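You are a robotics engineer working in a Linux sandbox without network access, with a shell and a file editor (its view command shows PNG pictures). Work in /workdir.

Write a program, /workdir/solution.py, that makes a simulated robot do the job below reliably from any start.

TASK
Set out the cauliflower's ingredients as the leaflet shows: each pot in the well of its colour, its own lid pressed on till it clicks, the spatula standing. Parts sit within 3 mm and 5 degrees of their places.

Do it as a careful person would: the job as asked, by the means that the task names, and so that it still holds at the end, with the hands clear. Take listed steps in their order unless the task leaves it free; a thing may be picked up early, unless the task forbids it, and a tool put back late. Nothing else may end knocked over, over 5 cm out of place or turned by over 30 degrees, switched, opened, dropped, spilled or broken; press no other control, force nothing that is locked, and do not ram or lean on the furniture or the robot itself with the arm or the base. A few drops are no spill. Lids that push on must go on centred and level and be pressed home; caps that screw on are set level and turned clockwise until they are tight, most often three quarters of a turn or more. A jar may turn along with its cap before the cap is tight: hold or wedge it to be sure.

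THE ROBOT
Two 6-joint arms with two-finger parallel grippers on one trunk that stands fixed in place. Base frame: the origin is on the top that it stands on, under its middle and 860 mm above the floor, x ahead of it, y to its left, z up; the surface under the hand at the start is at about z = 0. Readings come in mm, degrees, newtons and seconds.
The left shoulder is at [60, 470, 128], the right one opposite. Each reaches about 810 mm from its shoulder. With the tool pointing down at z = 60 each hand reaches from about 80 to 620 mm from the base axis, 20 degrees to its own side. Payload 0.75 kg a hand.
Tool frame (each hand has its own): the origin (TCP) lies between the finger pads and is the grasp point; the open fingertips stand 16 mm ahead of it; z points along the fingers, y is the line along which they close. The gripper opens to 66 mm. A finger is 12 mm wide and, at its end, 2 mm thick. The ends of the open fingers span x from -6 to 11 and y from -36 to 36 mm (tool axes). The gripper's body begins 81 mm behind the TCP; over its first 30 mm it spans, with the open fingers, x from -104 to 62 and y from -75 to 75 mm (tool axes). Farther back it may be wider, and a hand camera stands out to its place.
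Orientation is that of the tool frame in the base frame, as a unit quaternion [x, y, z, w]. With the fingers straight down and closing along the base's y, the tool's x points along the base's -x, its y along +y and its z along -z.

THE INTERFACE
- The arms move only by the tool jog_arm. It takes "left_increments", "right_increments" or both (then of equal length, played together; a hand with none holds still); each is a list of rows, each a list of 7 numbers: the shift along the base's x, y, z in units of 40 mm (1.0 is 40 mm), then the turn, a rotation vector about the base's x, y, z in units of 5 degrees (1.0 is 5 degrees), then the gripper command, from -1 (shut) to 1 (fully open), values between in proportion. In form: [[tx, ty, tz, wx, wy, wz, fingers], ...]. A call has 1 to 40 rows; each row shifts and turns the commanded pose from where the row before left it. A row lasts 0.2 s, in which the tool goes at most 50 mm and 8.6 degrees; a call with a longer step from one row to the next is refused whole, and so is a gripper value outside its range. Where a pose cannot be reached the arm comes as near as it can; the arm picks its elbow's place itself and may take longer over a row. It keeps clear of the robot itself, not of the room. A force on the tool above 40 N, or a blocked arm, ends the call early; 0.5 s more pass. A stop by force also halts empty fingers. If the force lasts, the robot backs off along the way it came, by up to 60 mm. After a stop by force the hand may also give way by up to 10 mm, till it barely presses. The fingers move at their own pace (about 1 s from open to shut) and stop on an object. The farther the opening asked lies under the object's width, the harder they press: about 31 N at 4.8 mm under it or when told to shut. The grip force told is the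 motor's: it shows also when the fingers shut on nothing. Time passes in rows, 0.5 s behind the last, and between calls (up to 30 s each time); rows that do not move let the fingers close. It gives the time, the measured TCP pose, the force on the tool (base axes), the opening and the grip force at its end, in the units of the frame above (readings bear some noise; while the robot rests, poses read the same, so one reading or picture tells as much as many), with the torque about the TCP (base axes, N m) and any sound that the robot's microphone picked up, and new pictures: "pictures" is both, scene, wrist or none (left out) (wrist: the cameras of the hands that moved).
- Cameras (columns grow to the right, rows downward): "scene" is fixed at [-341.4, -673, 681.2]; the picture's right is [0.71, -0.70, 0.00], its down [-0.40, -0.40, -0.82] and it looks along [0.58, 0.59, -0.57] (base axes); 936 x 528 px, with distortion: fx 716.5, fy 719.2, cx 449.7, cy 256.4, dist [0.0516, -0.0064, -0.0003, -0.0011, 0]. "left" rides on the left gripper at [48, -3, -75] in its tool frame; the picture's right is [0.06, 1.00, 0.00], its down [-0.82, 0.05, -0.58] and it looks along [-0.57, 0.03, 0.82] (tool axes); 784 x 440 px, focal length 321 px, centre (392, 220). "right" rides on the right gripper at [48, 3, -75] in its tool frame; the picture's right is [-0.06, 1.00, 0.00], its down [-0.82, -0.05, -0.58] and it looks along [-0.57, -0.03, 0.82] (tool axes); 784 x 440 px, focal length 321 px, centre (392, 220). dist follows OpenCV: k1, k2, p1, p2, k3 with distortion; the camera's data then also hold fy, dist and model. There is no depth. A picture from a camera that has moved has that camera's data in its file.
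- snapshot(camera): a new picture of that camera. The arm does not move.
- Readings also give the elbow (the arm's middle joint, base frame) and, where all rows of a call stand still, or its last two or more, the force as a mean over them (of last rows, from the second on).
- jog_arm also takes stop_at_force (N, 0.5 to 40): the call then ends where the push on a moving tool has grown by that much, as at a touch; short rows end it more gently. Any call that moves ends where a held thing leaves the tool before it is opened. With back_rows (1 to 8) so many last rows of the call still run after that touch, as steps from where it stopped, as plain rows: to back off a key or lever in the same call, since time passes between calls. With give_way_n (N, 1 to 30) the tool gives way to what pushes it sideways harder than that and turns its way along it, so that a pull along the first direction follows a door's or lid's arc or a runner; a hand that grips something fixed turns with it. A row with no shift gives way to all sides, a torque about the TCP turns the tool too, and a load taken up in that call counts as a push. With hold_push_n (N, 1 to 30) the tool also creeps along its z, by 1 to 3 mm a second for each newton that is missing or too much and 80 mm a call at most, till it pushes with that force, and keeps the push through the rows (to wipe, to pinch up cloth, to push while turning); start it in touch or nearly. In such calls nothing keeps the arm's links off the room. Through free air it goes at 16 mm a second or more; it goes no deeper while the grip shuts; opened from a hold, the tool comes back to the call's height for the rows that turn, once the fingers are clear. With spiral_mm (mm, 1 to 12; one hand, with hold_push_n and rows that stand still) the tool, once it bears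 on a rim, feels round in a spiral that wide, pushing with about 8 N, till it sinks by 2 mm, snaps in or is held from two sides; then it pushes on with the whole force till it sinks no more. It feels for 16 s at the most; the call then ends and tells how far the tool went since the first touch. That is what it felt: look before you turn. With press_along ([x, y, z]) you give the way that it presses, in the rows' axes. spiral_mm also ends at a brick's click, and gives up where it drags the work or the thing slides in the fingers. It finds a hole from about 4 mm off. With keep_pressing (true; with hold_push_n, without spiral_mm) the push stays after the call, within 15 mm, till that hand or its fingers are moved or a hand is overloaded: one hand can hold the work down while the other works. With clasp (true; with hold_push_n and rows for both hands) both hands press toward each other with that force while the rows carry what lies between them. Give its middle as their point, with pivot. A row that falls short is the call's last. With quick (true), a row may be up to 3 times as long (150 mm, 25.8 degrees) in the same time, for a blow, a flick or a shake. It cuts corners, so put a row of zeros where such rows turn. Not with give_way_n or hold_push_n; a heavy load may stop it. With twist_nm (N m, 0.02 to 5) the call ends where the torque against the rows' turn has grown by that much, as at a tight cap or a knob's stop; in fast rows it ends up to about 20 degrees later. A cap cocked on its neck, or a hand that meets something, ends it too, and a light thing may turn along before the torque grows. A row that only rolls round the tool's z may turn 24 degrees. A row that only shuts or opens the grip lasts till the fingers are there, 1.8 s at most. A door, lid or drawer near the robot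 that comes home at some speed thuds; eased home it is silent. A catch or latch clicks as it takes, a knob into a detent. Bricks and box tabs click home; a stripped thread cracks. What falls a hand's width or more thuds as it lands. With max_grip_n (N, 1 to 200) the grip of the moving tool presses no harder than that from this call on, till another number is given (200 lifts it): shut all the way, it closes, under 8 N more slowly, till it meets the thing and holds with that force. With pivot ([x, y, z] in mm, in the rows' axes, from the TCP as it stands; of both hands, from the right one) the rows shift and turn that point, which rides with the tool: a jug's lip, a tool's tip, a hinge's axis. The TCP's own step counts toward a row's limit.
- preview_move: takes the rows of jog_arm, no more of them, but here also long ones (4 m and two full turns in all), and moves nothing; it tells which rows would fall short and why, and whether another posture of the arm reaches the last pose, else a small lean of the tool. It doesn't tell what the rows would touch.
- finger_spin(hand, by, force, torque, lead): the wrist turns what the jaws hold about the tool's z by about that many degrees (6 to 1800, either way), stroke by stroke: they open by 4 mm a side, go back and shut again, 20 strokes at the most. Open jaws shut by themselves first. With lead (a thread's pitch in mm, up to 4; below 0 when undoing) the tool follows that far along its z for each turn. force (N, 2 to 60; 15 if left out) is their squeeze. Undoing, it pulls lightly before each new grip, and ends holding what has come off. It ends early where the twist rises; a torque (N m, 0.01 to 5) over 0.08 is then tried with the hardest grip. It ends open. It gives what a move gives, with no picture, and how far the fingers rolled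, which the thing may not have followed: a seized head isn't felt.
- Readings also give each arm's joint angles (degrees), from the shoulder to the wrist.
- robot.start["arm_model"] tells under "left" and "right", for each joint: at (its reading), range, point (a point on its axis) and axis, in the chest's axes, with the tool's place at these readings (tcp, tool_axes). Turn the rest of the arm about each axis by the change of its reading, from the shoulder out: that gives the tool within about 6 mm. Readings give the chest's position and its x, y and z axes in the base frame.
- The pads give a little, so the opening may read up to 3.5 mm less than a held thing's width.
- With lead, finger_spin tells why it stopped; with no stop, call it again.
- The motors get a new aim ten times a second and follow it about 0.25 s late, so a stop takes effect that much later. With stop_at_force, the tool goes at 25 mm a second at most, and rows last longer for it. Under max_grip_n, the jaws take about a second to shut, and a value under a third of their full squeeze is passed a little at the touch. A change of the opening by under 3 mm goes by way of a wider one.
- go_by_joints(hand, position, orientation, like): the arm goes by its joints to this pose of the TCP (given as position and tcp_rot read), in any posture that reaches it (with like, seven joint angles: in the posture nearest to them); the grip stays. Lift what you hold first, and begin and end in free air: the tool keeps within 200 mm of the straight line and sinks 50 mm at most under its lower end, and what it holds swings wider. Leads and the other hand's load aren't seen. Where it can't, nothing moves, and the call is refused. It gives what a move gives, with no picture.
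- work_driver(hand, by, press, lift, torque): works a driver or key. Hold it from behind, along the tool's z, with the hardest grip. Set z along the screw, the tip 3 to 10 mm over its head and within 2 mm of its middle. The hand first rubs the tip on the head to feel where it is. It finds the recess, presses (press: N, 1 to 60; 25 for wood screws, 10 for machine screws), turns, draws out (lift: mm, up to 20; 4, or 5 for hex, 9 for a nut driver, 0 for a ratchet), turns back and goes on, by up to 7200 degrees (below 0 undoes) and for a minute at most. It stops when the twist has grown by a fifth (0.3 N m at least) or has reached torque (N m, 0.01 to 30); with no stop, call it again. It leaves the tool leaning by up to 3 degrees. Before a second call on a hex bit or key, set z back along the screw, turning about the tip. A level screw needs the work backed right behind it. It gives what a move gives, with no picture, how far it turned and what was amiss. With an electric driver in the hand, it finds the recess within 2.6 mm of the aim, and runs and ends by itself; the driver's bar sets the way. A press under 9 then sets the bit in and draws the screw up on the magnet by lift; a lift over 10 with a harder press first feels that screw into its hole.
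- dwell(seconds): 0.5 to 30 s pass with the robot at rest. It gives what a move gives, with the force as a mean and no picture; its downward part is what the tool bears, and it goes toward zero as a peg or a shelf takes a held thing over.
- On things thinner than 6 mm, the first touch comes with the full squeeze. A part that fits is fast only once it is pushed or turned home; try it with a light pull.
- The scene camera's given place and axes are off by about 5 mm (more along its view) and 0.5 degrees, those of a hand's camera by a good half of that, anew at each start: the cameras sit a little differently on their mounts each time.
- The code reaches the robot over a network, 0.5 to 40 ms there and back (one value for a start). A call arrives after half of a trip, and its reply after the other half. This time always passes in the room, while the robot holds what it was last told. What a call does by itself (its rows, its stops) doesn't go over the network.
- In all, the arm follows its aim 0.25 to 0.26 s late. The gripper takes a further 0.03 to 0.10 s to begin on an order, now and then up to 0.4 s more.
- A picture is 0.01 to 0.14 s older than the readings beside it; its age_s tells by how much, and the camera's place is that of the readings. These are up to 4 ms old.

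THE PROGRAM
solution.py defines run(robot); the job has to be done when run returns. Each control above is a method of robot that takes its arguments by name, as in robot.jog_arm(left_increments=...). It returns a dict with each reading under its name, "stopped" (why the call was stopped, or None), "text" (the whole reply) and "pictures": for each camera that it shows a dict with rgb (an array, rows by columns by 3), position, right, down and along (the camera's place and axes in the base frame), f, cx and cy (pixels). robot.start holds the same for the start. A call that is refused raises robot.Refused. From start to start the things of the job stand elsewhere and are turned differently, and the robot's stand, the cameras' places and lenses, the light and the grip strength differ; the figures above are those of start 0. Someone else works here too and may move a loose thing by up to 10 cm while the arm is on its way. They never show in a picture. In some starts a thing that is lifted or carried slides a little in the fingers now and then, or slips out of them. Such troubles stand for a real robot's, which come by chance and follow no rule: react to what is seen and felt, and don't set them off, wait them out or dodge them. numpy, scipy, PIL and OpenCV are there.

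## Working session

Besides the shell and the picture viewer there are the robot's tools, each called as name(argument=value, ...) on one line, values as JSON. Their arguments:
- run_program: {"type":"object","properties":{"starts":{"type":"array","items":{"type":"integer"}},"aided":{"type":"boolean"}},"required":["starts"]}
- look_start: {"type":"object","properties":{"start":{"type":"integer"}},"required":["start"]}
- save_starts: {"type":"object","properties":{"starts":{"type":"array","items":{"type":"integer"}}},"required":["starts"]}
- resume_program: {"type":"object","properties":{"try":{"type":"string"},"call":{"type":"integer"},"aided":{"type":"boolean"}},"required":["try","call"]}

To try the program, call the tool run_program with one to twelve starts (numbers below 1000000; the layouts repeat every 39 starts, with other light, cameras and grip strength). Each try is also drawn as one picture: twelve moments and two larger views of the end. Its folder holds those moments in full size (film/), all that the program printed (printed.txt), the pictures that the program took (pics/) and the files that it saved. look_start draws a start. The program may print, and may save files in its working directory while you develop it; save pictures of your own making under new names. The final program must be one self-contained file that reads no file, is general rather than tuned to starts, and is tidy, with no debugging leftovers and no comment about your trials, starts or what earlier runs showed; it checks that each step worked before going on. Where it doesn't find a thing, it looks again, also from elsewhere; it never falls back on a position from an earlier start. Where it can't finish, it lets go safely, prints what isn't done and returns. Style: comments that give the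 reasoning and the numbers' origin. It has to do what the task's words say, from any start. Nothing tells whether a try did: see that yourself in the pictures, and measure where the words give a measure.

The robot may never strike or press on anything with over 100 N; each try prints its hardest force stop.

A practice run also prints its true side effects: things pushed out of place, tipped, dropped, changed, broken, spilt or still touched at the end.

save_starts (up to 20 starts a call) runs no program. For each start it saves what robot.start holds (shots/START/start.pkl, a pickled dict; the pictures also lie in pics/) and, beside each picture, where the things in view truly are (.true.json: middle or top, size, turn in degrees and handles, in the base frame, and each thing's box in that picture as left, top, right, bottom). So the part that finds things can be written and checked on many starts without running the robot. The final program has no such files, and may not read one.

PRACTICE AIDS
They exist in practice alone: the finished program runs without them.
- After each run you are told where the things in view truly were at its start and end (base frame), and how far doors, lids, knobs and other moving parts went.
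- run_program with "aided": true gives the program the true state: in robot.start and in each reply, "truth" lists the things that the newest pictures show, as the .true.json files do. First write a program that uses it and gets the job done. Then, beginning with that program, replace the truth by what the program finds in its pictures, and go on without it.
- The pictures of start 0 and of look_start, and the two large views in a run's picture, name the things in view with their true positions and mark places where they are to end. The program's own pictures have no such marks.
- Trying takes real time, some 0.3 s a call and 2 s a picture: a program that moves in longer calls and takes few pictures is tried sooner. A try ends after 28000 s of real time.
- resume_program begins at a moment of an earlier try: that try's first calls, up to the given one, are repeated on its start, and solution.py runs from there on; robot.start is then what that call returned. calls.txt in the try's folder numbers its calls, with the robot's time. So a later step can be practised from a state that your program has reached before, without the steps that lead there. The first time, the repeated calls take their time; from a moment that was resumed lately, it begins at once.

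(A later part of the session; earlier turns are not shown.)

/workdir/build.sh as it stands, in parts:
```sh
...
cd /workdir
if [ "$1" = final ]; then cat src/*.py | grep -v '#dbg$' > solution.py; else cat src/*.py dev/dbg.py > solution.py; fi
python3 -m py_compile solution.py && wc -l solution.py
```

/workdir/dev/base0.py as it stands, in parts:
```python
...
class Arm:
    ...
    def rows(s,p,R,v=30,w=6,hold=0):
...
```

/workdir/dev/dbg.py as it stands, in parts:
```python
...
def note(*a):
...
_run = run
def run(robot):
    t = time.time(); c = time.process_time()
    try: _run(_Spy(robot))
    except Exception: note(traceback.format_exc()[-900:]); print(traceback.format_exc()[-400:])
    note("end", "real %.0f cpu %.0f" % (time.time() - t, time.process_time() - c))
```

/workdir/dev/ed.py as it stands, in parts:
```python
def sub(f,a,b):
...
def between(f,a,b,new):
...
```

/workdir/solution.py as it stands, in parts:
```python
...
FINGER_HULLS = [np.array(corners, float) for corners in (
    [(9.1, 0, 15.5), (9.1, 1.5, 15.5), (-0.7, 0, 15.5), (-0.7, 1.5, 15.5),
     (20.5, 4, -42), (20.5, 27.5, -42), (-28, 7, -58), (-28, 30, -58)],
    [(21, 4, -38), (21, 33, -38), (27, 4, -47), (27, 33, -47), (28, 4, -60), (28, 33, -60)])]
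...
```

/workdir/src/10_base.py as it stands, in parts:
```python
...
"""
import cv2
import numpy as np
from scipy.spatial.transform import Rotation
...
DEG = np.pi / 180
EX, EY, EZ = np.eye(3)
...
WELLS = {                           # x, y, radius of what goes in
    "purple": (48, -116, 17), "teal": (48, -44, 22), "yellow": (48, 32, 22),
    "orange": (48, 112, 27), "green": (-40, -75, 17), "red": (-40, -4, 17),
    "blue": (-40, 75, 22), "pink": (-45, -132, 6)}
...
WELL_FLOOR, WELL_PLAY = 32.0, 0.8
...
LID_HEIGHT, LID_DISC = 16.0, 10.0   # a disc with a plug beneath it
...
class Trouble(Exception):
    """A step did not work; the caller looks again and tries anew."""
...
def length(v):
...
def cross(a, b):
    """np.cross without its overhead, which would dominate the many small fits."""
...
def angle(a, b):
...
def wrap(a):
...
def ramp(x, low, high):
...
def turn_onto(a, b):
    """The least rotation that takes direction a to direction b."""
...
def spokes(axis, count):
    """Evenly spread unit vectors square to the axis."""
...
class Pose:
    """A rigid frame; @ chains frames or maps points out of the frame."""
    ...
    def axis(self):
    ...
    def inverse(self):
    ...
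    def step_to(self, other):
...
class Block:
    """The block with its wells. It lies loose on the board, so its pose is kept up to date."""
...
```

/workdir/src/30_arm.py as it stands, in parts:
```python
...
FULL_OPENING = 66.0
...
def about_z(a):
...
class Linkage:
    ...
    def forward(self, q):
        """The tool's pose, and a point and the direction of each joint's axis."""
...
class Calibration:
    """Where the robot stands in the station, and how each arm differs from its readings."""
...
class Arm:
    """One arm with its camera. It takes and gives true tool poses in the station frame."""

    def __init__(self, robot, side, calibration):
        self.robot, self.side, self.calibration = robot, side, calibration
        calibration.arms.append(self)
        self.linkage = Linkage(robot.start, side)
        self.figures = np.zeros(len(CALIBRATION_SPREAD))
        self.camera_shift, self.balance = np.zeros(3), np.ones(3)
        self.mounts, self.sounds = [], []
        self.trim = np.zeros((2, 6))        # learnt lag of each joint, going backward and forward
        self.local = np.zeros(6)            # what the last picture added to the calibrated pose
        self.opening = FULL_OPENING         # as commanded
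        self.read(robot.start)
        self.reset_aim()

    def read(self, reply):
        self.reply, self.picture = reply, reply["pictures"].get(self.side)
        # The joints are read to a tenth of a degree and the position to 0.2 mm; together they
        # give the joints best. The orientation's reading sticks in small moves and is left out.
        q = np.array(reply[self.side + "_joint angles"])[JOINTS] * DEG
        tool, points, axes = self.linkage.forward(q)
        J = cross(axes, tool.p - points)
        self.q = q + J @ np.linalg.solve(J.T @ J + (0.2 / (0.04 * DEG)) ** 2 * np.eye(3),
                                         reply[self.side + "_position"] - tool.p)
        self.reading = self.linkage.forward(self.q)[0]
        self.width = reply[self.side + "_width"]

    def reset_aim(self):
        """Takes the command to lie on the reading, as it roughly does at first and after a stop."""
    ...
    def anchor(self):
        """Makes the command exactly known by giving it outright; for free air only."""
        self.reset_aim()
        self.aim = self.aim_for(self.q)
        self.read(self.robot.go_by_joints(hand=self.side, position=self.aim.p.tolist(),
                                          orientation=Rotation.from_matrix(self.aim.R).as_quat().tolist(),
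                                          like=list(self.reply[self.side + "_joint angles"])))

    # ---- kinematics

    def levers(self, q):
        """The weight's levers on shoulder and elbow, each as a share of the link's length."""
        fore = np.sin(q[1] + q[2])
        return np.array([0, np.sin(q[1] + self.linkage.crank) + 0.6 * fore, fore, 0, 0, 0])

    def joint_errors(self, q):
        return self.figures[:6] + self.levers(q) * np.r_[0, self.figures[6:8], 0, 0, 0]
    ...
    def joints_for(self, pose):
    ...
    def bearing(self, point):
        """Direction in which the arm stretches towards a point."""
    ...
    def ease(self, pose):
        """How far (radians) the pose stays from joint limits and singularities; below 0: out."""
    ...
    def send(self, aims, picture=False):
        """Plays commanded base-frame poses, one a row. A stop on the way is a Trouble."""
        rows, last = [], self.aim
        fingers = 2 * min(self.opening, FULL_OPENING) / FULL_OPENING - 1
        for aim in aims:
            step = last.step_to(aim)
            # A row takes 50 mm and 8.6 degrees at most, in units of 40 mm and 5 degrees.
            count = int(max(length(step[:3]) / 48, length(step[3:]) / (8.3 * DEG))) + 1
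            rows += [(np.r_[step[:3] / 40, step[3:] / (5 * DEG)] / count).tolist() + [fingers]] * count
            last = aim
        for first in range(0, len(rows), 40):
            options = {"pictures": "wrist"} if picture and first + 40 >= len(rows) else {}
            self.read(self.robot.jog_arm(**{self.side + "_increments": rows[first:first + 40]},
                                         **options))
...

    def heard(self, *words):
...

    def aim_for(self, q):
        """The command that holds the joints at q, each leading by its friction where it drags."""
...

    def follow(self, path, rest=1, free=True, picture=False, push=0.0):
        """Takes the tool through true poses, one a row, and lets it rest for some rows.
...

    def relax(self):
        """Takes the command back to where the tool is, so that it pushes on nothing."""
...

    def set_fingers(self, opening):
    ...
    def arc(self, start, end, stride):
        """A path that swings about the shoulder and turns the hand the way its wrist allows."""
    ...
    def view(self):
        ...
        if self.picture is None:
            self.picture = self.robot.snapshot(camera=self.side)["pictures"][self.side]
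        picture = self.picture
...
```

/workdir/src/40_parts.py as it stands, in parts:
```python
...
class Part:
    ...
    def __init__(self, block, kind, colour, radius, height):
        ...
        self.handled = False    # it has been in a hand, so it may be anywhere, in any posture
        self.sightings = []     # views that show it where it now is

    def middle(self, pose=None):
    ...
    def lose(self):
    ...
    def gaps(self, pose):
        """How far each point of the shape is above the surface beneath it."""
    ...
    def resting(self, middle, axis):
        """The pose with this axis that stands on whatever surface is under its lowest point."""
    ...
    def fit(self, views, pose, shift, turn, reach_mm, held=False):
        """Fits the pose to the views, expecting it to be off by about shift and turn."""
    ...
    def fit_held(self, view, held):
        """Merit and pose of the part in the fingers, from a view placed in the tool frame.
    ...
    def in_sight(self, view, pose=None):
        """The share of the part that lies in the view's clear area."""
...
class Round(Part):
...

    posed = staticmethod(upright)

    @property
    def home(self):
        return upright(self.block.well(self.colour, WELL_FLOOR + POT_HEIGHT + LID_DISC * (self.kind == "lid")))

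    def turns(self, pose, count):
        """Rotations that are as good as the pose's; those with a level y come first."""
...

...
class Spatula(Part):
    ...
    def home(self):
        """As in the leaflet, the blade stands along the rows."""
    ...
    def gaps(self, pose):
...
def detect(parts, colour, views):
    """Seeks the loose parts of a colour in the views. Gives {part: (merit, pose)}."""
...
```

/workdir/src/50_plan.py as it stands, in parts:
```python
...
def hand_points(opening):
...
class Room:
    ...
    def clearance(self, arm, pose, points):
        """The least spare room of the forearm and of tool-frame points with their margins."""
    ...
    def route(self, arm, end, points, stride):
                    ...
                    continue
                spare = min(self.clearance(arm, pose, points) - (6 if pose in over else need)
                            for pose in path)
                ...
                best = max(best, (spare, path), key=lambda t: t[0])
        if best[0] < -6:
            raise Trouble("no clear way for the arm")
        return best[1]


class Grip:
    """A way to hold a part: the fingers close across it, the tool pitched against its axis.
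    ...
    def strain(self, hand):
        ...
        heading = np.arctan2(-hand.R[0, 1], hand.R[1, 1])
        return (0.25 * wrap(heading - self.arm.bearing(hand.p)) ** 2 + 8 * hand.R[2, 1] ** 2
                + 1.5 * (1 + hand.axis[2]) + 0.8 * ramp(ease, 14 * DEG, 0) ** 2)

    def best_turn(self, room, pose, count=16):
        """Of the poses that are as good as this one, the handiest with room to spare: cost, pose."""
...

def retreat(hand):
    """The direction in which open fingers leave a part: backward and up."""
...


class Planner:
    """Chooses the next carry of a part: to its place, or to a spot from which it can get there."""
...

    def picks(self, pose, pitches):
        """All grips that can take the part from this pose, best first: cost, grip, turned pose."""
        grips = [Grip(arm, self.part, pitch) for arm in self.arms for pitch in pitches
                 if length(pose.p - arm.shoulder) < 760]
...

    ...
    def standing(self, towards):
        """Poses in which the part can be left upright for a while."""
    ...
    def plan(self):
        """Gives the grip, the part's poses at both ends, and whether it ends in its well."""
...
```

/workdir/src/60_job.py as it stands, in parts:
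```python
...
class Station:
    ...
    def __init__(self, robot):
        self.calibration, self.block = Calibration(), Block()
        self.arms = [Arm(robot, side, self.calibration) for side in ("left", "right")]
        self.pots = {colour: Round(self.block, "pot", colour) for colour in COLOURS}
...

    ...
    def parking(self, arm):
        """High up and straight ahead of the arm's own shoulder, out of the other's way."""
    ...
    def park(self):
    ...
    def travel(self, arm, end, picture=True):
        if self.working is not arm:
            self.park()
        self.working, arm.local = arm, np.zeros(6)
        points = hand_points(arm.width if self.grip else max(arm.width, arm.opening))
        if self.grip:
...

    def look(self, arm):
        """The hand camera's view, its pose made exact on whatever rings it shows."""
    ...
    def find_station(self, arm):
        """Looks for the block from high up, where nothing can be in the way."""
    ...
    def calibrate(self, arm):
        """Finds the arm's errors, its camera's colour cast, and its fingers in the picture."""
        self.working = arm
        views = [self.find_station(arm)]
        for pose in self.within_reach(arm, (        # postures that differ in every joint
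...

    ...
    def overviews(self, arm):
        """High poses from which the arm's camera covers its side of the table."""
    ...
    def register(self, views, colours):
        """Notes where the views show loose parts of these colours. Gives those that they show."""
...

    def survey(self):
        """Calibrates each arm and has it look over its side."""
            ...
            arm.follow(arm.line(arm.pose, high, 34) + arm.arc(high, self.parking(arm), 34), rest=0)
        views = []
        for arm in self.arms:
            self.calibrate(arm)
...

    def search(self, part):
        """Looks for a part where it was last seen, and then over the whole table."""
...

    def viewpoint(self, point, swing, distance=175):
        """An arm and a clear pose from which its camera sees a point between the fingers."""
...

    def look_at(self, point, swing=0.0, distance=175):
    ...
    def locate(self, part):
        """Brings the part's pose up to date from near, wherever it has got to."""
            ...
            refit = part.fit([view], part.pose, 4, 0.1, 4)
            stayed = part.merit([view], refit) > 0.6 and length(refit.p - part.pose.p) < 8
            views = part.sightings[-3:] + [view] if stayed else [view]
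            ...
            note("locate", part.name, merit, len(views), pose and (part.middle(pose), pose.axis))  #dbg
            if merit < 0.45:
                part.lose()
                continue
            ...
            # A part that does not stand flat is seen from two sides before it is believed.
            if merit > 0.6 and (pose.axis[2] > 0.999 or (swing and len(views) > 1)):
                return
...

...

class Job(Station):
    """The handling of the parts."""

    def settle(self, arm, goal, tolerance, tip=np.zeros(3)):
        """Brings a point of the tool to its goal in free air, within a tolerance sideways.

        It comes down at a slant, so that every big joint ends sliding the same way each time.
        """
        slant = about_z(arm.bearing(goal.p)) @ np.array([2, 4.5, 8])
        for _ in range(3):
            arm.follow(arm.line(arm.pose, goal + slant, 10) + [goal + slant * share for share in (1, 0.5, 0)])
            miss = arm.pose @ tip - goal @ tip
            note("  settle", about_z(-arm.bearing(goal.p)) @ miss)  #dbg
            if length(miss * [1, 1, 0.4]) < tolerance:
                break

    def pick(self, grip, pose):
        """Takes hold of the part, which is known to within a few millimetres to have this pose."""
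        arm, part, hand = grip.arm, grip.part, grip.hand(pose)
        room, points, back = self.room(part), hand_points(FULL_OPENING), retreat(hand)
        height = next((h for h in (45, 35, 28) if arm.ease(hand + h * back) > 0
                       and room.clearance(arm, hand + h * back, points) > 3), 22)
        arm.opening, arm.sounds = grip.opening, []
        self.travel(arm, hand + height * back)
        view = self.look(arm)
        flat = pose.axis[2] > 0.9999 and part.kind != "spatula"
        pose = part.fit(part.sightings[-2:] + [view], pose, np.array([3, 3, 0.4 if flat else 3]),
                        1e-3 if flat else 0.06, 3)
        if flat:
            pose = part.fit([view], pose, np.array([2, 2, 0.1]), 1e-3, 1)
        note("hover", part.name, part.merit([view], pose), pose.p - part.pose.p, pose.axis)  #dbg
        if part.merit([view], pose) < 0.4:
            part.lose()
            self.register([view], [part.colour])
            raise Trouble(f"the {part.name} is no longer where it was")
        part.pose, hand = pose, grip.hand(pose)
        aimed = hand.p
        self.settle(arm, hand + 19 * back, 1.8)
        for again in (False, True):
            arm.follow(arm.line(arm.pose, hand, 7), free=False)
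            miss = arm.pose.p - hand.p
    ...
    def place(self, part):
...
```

View /workdir/pics/a.png

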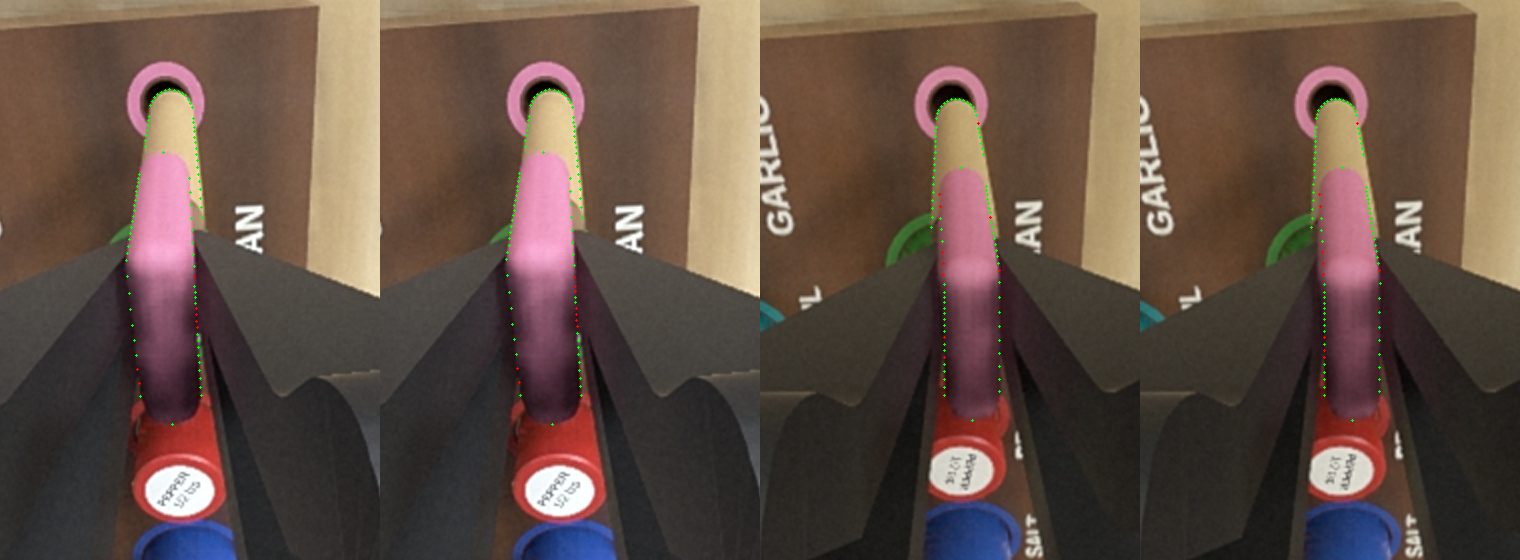

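```bash
cd /workdir; cp -r src /tmp/src_013; python3 - <<'E'
import sys; sys.path.insert(0,'dev')
from ed import *
sub('10_base.py','import cv2\n','import re\n\nimport cv2\n')
# ---- arm
sub('30_arm.py','''    def __init__(self, robot, side, calibration):
        self.robot, self.side, self.calibration = robot, side, calibration
''','''    def __init__(self, robot, side, calibration, sounds):
        self.robot, self.side, self.calibration, self.sounds = robot, side, calibration, sounds
''')
sub('30_arm.py','self.mounts, self.sounds = [], []','self.mounts = []')
sub('30_arm.py','''    def read(self, reply):''','''    def call(self, control, **arguments):
        """Uses one of the robot's controls, and notes the sounds that lids make meanwhile."""
        try:
            reply = getattr(self.robot, control)(**arguments)
        except self.robot.Refused as refusal:
            raise Trouble(f"{control} was refused: {refusal}") from refusal
        for line in re.findall(r"^heard.*", reply["text"], re.MULTILINE):
            self.sounds += re.findall("snap|click|pop", line)
        return reply

    def read(self, reply):''')
between('30_arm.py','''        self.aim = self.aim_for(self.q)
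        self.read(self.robot.go_by''','    # ---- kinematics','''        aim = self.aim_for(self.q)
        self.read(self.call("go_by_joints", hand=self.side, position=aim.p.tolist(),
                            orientation=Rotation.from_matrix(aim.R).as_quat().tolist(),
                            like=list(self.reply[self.side + "_joint angles"])))
        self.aim = aim

''')
between('30_arm.py','''            self.read(self.robot.jog_arm(''','    def aim_for','''            options[self.side + "_increments"] = rows[first:first + 40]
            self.read(self.call("jog_arm", **options))
            if self.reply["stopped"] or "out of reach" in self.reply["text"]:
                self.reset_aim()
                raise Trouble(f"the {self.side} arm fell short: {self.reply['stopped'] or 'out of reach'}")
        self.aim = last

''')
sub('30_arm.py','self.picture = self.robot.snapshot(camera=self.side)','self.picture = self.call("snapshot", camera=self.side)')
sub('30_arm.py','''    def relax(self):''','''    def slant(self, pose, way):
        """An offset, roughly along a way, from which to come in to a pose.

        Friction makes a joint stick where it hardly moves or turns back. From this offset waist,
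        shoulder and elbow all arrive sliding, in the sense in which they will go on.
        """
        q = self.joints_for(pose)[0]
        turns = (self.joints_for(pose + 8 * way)[0] - q)[:3]
        turns = np.where(turns < -0.05 * DEG, -1, 1) * np.maximum(abs(turns), 0.45 * DEG)
        _, points, axes = self.linkage.forward(q)
        return self.calibration.base.R @ (turns @ cross(axes, points[3] - points)[:3])

    def relax(self):''')
# ---- parts
sub('40_parts.py','''        self.sightings = []     # views that show it where it now is
''','''        self.snapped = False    # a lid that has clicked onto its pot
        self.sightings = []     # views that show it where it now is
        self.attempts, self.tried = 0, []   # carries begun, and tool poses of those that failed
''')
sub('40_parts.py','''    posed = staticmethod(upright)
''','''    posed = staticmethod(upright)

    def take_in(self, pot):
        """A lid that has snapped on takes its pot along, so the two become one tall part."""
        self.name, self.height, self.entry = f"{pot.name} with its lid", pot.height + LID_DISC, pot.entry
        self.shape = np.vstack([self.shape[:20], pot.shape[20:] - LID_DISC * EZ])
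''')
# ---- plan
sub('50_plan.py','''(6 if pose in over else need)''','''(14 if pose in over else need)''')
sub('50_plan.py','''        if best[0] < -6:
            raise Trouble("no clear way for the arm")''','''        if best[0] < -10:
            raise Trouble("no clear way for the arm")''')
sub('50_plan.py','''                spare = min(self.clearance''','''                # The tool trails its command and so cuts corners, hence more room on the way over.
                spare = min(self.clearance''')
sub('50_plan.py','''        return (0.25 * wrap(heading - self.arm.bearing(hand.p)) ** 2 + 8 * hand.R[2, 1] ** 2
                + 1.5 * (1 + hand.axis[2]) + 0.8 * ramp(ease, 14 * DEG, 0) ** 2)''','''        failed = sum(ramp(length(hand.step_to(other)[3:]), 25 * DEG, 5 * DEG)
                     for other in self.part.tried if length(other.p - hand.p) < 25)
        return (0.25 * wrap(heading - self.arm.bearing(hand.p)) ** 2 + 8 * hand.R[2, 1] ** 2
                + 1.5 * (1 + hand.axis[2]) + 0.8 * ramp(ease, 14 * DEG, 0) ** 2 + 0.5 * failed)''')
sub('50_plan.py','''def retreat(hand):''','''class Touch(Grip):
    """The shut fingertips on the middle of a part's top."""

    def __init__(self, arm, part, pitch):
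        super().__init__(arm, part, pitch)
        self.held, self.opening = Pose(FINGER_HULLS[0][:4].mean(0) * [1, 0, 1], self.held.R), 0.0


def retreat(hand):''')
sub('50_plan.py','''    def picks(self, pose, pitches):''','''    def picks(self, pose, pitches, manner=Grip):''')
sub('50_plan.py','grips = [Grip(arm, self.part, pitch) for','grips = [manner(arm, self.part, pitch) for')
# ---- station
sub('60_job.py','''        self.calibration, self.block = Calibration(), Block()
        self.arms = [Arm(robot, side, self.calibration) for side in ("left", "right")]''','''        self.calibration, self.block, self.sounds = Calibration(), Block(), []
        self.arms = [Arm(robot, side, self.calibration, self.sounds) for side in ("left", "right")]''')
between('60_job.py','        views = []\n        for arm, pose in stands:','    def viewpoint','''        views, best = [], 0
        for arm, stand in stands:
            arm.opening = FULL_OPENING
            self.travel(arm, stand)
            views = views[-2:] + [self.look(arm)]
            merit, pose = detect(self.parts, part.colour, views).get(part, (0, None))
            note("search", part.name, merit, pose and (part.middle(pose), pose.axis))  #dbg
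            if merit > best:
                best, found = merit, (pose, [v for v in views if part.in_sight(v, pose) > 0.7])
            if best > 0.52:     # a fainter likeness is followed up only if nothing better shows
                break
        if not best:
            part.attempts += 2      # all has been looked at, so there is little hope in repeating it
            raise Trouble(f"the {part.name} is not to be found")
        part.pose, part.sightings = found

''')
sub('60_job.py','''            if merit < 0.45:
                part.lose()''','''            if merit < 0.42:
                part.lose()''')
sub('60_job.py','if merit > 0.6 and (pose.axis[2] > 0.999','if merit > 0.5 and (pose.axis[2] > 0.999')
sub('60_job.py','stayed = part.merit([view], refit) > 0.6 and','stayed = part.merit([view], refit) > 0.5 and')
between('60_job.py','class Job(Station):',None,'''class Job(Station):
    """The handling of the parts."""

    def settle(self, arm, goal, tolerance, tip=np.zeros(3), way=EZ):
        """Brings a point of the tool to its goal in free air, within a tolerance sideways."""
        slant = arm.slant(goal, way)
        for _ in range(3):
            arm.follow(arm.line(arm.pose, goal + slant, 10) + [goal + slant * share for share in (1, 0.5, 0)])
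            miss = arm.pose @ tip - goal @ tip
            note("  settle", about_z(-arm.bearing(goal.p)) @ miss)  #dbg
            if length(miss * [1, 1, 0.4]) < tolerance:
                break

    def listen(self, part=None):
        """Whether the lid being fitted is fast. It snaps as it takes and pops if it is wrenched
        loose again, so the last sound counts. A pop at another time puts every lid in doubt."""
        if self.sounds and part and part.kind == "lid":
            part.snapped = self.sounds[-1] != "pop"
        elif "pop" in self.sounds:
            for lid in self.lids.values():
                lid.snapped = lid.placed = False
        self.sounds.clear()
        return bool(part and part.snapped)

    # ---- taking hold

    def pick(self, grip, pose):
        """Takes hold of the part, which is known to within a few millimetres to have this pose."""
        arm, part, hand = grip.arm, grip.part, grip.hand(pose)
        room, points, back = self.room(part), hand_points(FULL_OPENING), retreat(hand)
        height = next((h for h in (45, 35, 28) if arm.ease(hand + h * back) > 0
                       and room.clearance(arm, hand + h * back, points) > 3), 22)
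        arm.opening = grip.opening
        self.travel(arm, hand + height * back)
        view = self.look(arm)
        flat = pose.axis[2] > 0.9999 and part.kind != "spatula"
        pose = part.fit(part.sightings[-2:] + [view], pose, np.array([3, 3, 0.4 if flat else 3]),
                        1e-3 if flat else 0.06, 3)
        if flat:
            pose = part.fit([view], pose, np.array([2, 2, 0.1]), 1e-3, 1)
        note("hover", part.name, part.merit([view], pose), pose.p - part.pose.p, pose.axis)  #dbg
        if part.merit([view], pose) < 0.33 + 0.15 * ramp(length(pose.p - part.pose.p), 1.5, 4):
            part.lose()
            self.register([view], [part.colour])
            raise Trouble(f"the {part.name} is no longer where it was")
        part.pose, hand = pose, grip.hand(pose)
        aimed = hand.p
        self.settle(arm, hand + 19 * back, 1.8, way=back)
        for again in (False, True):
            arm.follow(arm.line(arm.pose, hand, 7), free=False)
            miss = arm.pose.p - aimed
            note("at grasp", about_z(-arm.bearing(hand.p)) @ miss, arm.pose.step_to(hand)[3:] / DEG)  #dbg
            if length(miss) > 5:
                raise Trouble(f"the fingers did not get down round the {part.name}")
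            if length(miss) < 2 or again:
                break
            hand = hand + -0.7 * miss
            arm.follow(arm.line(arm.pose, hand + 12 * back, 7), rest=0)
        part.handled, part.sightings = True, []
        arm.set_fingers(0.0)
        note("gripped", arm.width, arm.reply[arm.side + "_gripper_force"], arm.pose.step_to(hand)[:3])  #dbg
        if not -5 < arm.width - grip.width < 2:     # the pads give by up to 3.5 mm
            raise Trouble(f"the fingers did not close on the {part.name}")
        held = arm.pose.inverse() @ pose
        held.p[1] -= (arm.pose.inverse() @ aimed)[1]    # the fingers centre it and turn it square
        grip.held = Pose(held.p, turn_onto(held.axis, held.axis * [1, 0, 1]) @ held.R)
        self.grip = grip

    def measure_hold(self, end):
        """Looks how the part sits in the fingers, and whether it can still be set down so."""
        grip, arm, part = self.grip, self.grip.arm, self.grip.part
        if arm.width < grip.width - 6:
            raise Trouble(f"the {part.name} has slipped out")
        view = self.look(arm)
        view.pose = view.mount
        merit, held = part.fit_held(view, grip.held)
        note("hold", merit, held.p, "moved", held.p - grip.held.p, angle(held.axis, grip.held.axis) / DEG, grip.arm.width)  #dbg
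        if merit > 0.35:
            grip.held = held
        hand = grip.hand(end)
        if arm.ease(hand) < -3 * DEG or self.room().clearance(arm, hand, hand_points(grip.opening)) < -3:
            raise Trouble(f"the {part.name} has slid too far in the fingers")

    # ---- putting in place

    def lower(self, grip, goal, above, push):
        """Lowers the part to a height above its goal and pushes; gives the height reached."""
        arm, hand = grip.arm, grip.hand(goal + above * EZ)
        path = arm.line(arm.pose, hand, 4) if arm.pose.p[2] - hand.p[2] > 3 else []
        arm.follow(path + [hand], free=False, push=np.r_[np.zeros(len(path)), push])
        now = arm.pose @ grip.held
        note("  lower %g %gN" % (above, push), now @ (-grip.part.height * EZ) - goal @ (-grip.part.height * EZ), now.axis[:2] / DEG, np.array(arm.reply[arm.side + "_force"]))  #dbg
        return now.p[2] - goal.p[2]

    def lift(self, arm, height, picture=False):
        arm.relax()
        arm.follow(arm.line(arm.pose, arm.pose + height * EZ, 6), rest=2, picture=picture)

    def fit_in(self, end):
        """Lowers the held part into its well, or a lid into its pot, pushes it home and lets go."""
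        grip, arm, part = self.grip, self.grip.arm, self.grip.part
        self.travel(arm, grip.hand(end + (part.entry + 16) * EZ))
        self.listen()
        pot = self.pots[part.colour] if part.height == LID_HEIGHT else None
        # If the aim that was measured fails twice, the places round it are tried.
        for offset in [np.zeros(3)] * 2 + list(1.5 * spokes(EZ, 4)):
            self.measure_hold(end)
            goal = Pose(part.home.p + offset, end.R)
            if pot:     # it has some play in its well
                goal = goal + np.clip(pot.pose.p - pot.home.p, -WELL_PLAY, WELL_PLAY) * [1, 1, 0]
            self.settle(arm, grip.hand(goal + (part.entry + 4) * EZ), 0.9, grip.held @ (-part.height * EZ))
            # A light probe first: on the rim the part stays at its entry depth.
            height = self.lower(grip, goal, max(part.entry - 7, 0), 2)
            if height < part.entry - 2.5:
                for push in (6, 10) if pot else (3, 8):     # much more slides it in the fingers
                    if height > -4 and not (self.listen(part) if pot else height < 0.8):
                        height = self.lower(grip, goal, 0, push)
                if pot and height < -4:
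                    pot.lose()
                    raise Trouble(f"the {pot.name} is not under its lid")
                if height < 4:      # a lid that is in is never lifted again: its pot may come along
                    return self.release(goal, 6)
            self.lift(arm, part.entry + 14 - height, picture=True)
        raise Trouble(f"the {part.name} does not go in")

    def put_down(self, end):
        """Sets the held part down on a free spot."""
        grip, arm = self.grip, self.grip.arm
        self.travel(arm, grip.hand(end + 20 * EZ))
        self.measure_hold(end)
        self.settle(arm, grip.hand(end + 5 * EZ), 2.0)
        self.lower(grip, end, 0, 2)
        self.release(end, 8)

    def release(self, pose, room):
        """Takes the load off, opens each finger by some millimetres and backs away."""
        arm, part = self.grip.arm, self.grip.part
        arm.relax()
        part.pose, opening, self.grip = pose, min(self.grip.width + 2 * room, FULL_OPENING), None
        arm.set_fingers(opening)
        arm.follow(arm.line(arm.pose, arm.pose + 32 * retreat(arm.pose), 10), rest=2, picture=True)

    def press(self, lid):
        """Presses a lid that lies in its pot home with the shut fingertips, harder and harder."""
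        touches = Planner(self.arms, self.room(lid), lid).picks(lid.home, Planner.FITTING, Touch)
        if not touches:
            raise Trouble(f"no way to press the {lid.name}")
        _, touch, goal = touches[0]
        touch.arm.opening = touch.opening
        self.travel(touch.arm, touch.hand(goal + 25 * EZ))
        self.look(touch.arm)
        self.settle(touch.arm, touch.hand(goal + 8 * EZ), 1.5)
        self.listen(lid)
        for push in (6, 12, 18, 24):    # with the joints' friction that reads just short of a stop
            height = self.lower(touch, goal, 0, push)
            if self.sounds or height < -4:
                break
        else:       # a lid that is right down and stays silent under all that had snapped before
            lid.snapped = height < 1
        self.lift(touch.arm, 30)

    # ---- checking

    def shown_in_place(self, part, views):
        """Whether the views show the part in its place, well within the task's 3 mm and 5 degrees."""
        near = part.kind != "spatula"       # the fingers may still be round it
        pose = part.fit(views, part.pose, 1.5, 0.04, 2.5, held=near)
        merit, (distance, turn) = part.merit(views, pose, held=near), part.miss(pose)
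        note("check", part.name, len(views), merit, distance, turn / DEG, pose.p - part.home.p, pose.axis[:2] / DEG)  #dbg
        if merit < (0.55 if part.kind == "lid" else 0.4):
            return False
        part.pose = pose
        return distance < 2.3 and turn < 3.5 * DEG

    def verify(self, part, views=()):
        """Looks from up to three more sides until the part is seen to be in its place.

        One view can't tell how the tall spatula leans along its line of sight, so that takes two.
        """
        views, needed = list(views), 1 + (part.kind == "spatula")
        for swing in (None, 0, 70 * DEG, -70 * DEG):
            if swing is not None:
                views.append(self.look_at(part.home @ (-part.patch[1] * EZ), swing, 215))
            if len(views) >= needed + (needed > 1 and swing == 0) * 9 and self.shown_in_place(part, views[-2:]):
                return True
        return False

    def finish(self, part, views=()):
        """Decides whether the part is in its place; a lid that lies there is first pressed home."""
        def close():
            distance, turn = part.miss(part.pose)
            return distance < 4.5 and turn < 8 * DEG

        part.placed = close() and self.verify(part, views)
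        if part.kind == "lid":
            if not (self.listen(part) and part.placed) and close():
                part.placed = False
                self.press(part)
                part.placed = self.verify(part) and self.listen(part)
            if not part.placed:
                self.join(part)
        return part.placed

    def join(self, lid):
        """From now on treats a lid that has snapped on and its pot as one."""
        pot = self.pots[lid.colour]
        if self.listen(lid) and pot in self.parts:
            lid.take_in(pot)
            self.parts.remove(pot)

    def inspect(self):
        """Looks once more at all that has been placed; what is not right counts as loose again."""
        self.listen()
        for part in self.parts:
            if part.placed and not (part.kind == "pot" and self.lids[part.colour].placed):
                part.placed = self.verify(part)

    # ---- the whole

    def carry(self, part):
        """One carry: to the part's place if the hand can do that, else a stage on the way."""
        self.locate(part)
        if part.handled and self.finish(part):
            return
        if part.height == LID_HEIGHT and part.tried and part.miss(part.pose)[0] > 60:
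            pot = self.pots[part.colour]    # the last try may have upset it
            pot.placed = self.verify(pot)
            if not pot.placed:
                return
        grip, start, end, into_well = Planner(self.arms, self.room(part), part).plan()
        note("plan", part.name, grip.arm.side, grip.pitch / DEG, grip.hand(start).p, grip.hand(start).axis, grip.hand(end).p, grip.hand(end).axis, into_well)  #dbg
        part.tried += [grip.hand(start), grip.hand(end)]
        self.pick(grip, start)
        if into_well:
            self.fit_in(end)
            self.finish(part, [self.look(grip.arm)])
        else:
            self.put_down(end)
            del part.tried[-2:]

    def let_go(self, at_once):
        """Sets down what is still held, and gets the open hand clear."""
        arm, grip = self.working, self.grip
        arm.relax()
        if grip and arm.width > grip.width / 2:
            part, pose = grip.part, arm.pose @ grip.held
            offset = pose.p - part.home.p
            seated = length(offset[:2]) < 4 and -4 < offset[2] < part.entry - 2.5
            if not (at_once or seated or abs(part.gaps(pose).min()) < 2):
                self.lift(arm, 25)
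                arm.anchor()
                if part.kind == "lid":
                    self.join(part)
                planner = Planner([arm], self.room(), part)
                for spot in planner.standing(arm.pose.p):
                    end = grip.best_turn(planner.room, spot)[1]
                    if end:
                        return self.put_down(end)
            self.release(pose, 6)
        else:
            if grip:
                grip.part.pose, self.grip = grip.part.resting((arm.pose @ grip.held).p, EZ), None
                grip.part.lose()
            arm.set_fingers(max(arm.opening, min(arm.width + 12, FULL_OPENING)))
            if arm.pose.p[2] < 150:
                arm.follow(arm.line(arm.pose, arm.pose + 40 * retreat(arm.pose), 10), free=False)
        arm.anchor()

    def attempt(self, step, *arguments):
        """Does a step; if that fails, says why and frees the hand. Gives whether it worked."""
        try:
            step(*arguments)
            return True
        except Trouble as trouble:
            print("Trouble:", trouble)
            note("TROUBLE", trouble)  #dbg
        for at_once in (False, False, True) if self.working else ():
            try:
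                self.let_go(at_once)
                break
            except Trouble as trouble:
                print("Trouble in letting go:", trouble)
                note("TROUBLE2", trouble)  #dbg
        return False

    def next_part(self):
        """The first part in the leaflet's order that is still loose and worth another attempt."""
        return next((p for p in self.parts if not p.placed and p.attempts < 12
                     and (p.kind != "lid" or self.pots[p.colour].placed)), None)

    def assemble(self):
        for _ in range(4):
            while part := self.next_part():
                part.attempts += 1
                self.attempt(self.carry, part)
            if self.attempt(self.inspect) and not self.next_part():
                break
''')
between('60_job.py','    def survey(self):','    def search(','''    def rise(self, arm):
        """Takes an arm from wherever it starts straight up, and then to its parking place."""
        arm.anchor()
        high = arm.pose + EZ * max(0, 300 - arm.pose.p[2])
        arm.follow(arm.line(arm.pose, high, 34) + arm.arc(high, self.parking(arm), 34), rest=0)

    def survey(self, arm, views):
        """Has an arm look over its side of the table, and adds its views to the list."""
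        for pose in self.overviews(arm)[:4]:
            self.travel(arm, pose)
            views.append(self.look(arm))

''')
sub('60_job.py','''        self.working = arm
        views = [self.find_station(arm)]''','''        self.park()
        self.working = arm
        views = [self.find_station(arm)]''')
sub('60_job.py','''    def next_part(self):''','''    def prepare(self):
        """Calibrates both arms and finds the parts. Gives whether the work can begin."""
        if not all(self.insist(self.rise, arm) for arm in self.arms):
            return False
        views = []
        for arm in self.arms:
            if not self.insist(self.calibrate, arm):
                return False
            self.attempt(self.survey, arm, views)
        self.register(views, WELLS)
        return True

    def next_part(self):''')
sub('60_job.py','''    def prepare(self):''','''    def insist(self, step, *arguments):
        return any(self.attempt(step, *arguments) for _ in range(3))

    def prepare(self):''')
between('60_job.py','''        views, needed = list(views), 1 +''','    def finish(','''        views, tall = list(views), part.kind == "spatula"
        for swing in (None, 70 * DEG, 0, -70 * DEG) if views else (0, 70 * DEG, -70 * DEG):
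            if swing is not None:
                views.append(self.look_at(part.home @ (-part.patch[1] * EZ), swing, 215))
            if len(views) > tall and self.shown_in_place(part, views[-1 - tall:]):
                return True
        return False

''')
open('src/90_run.py','w').write('''

def run(robot):
    job = Job(robot)
    if job.prepare():
        job.assemble()
    job.insist(job.park)
    undone = [part.name for part in job.parts if not part.placed]
    print("Not done: " + ", ".join(undone) if undone else "All parts are in their places.")
''')
s=open('dev/dbg.py').read()
s=s.replace("""            odd = [""","""            if _STATE["t"] > 1500: raise RuntimeError("dev time cap")
            odd = [""").replace("l[:90]","l[:130]")
open('dev/dbg.py','w').write(s)
E
./build.sh; python3 -m pyflakes solution.py 2>/dev/null | head; grep -n "check(\|heard\|\.recover\|self.place(" solution.py
```

```text
2016 solution.py
532:        for line in re.findall(r"^heard.*", reply["text"], re.MULTILINE):
```

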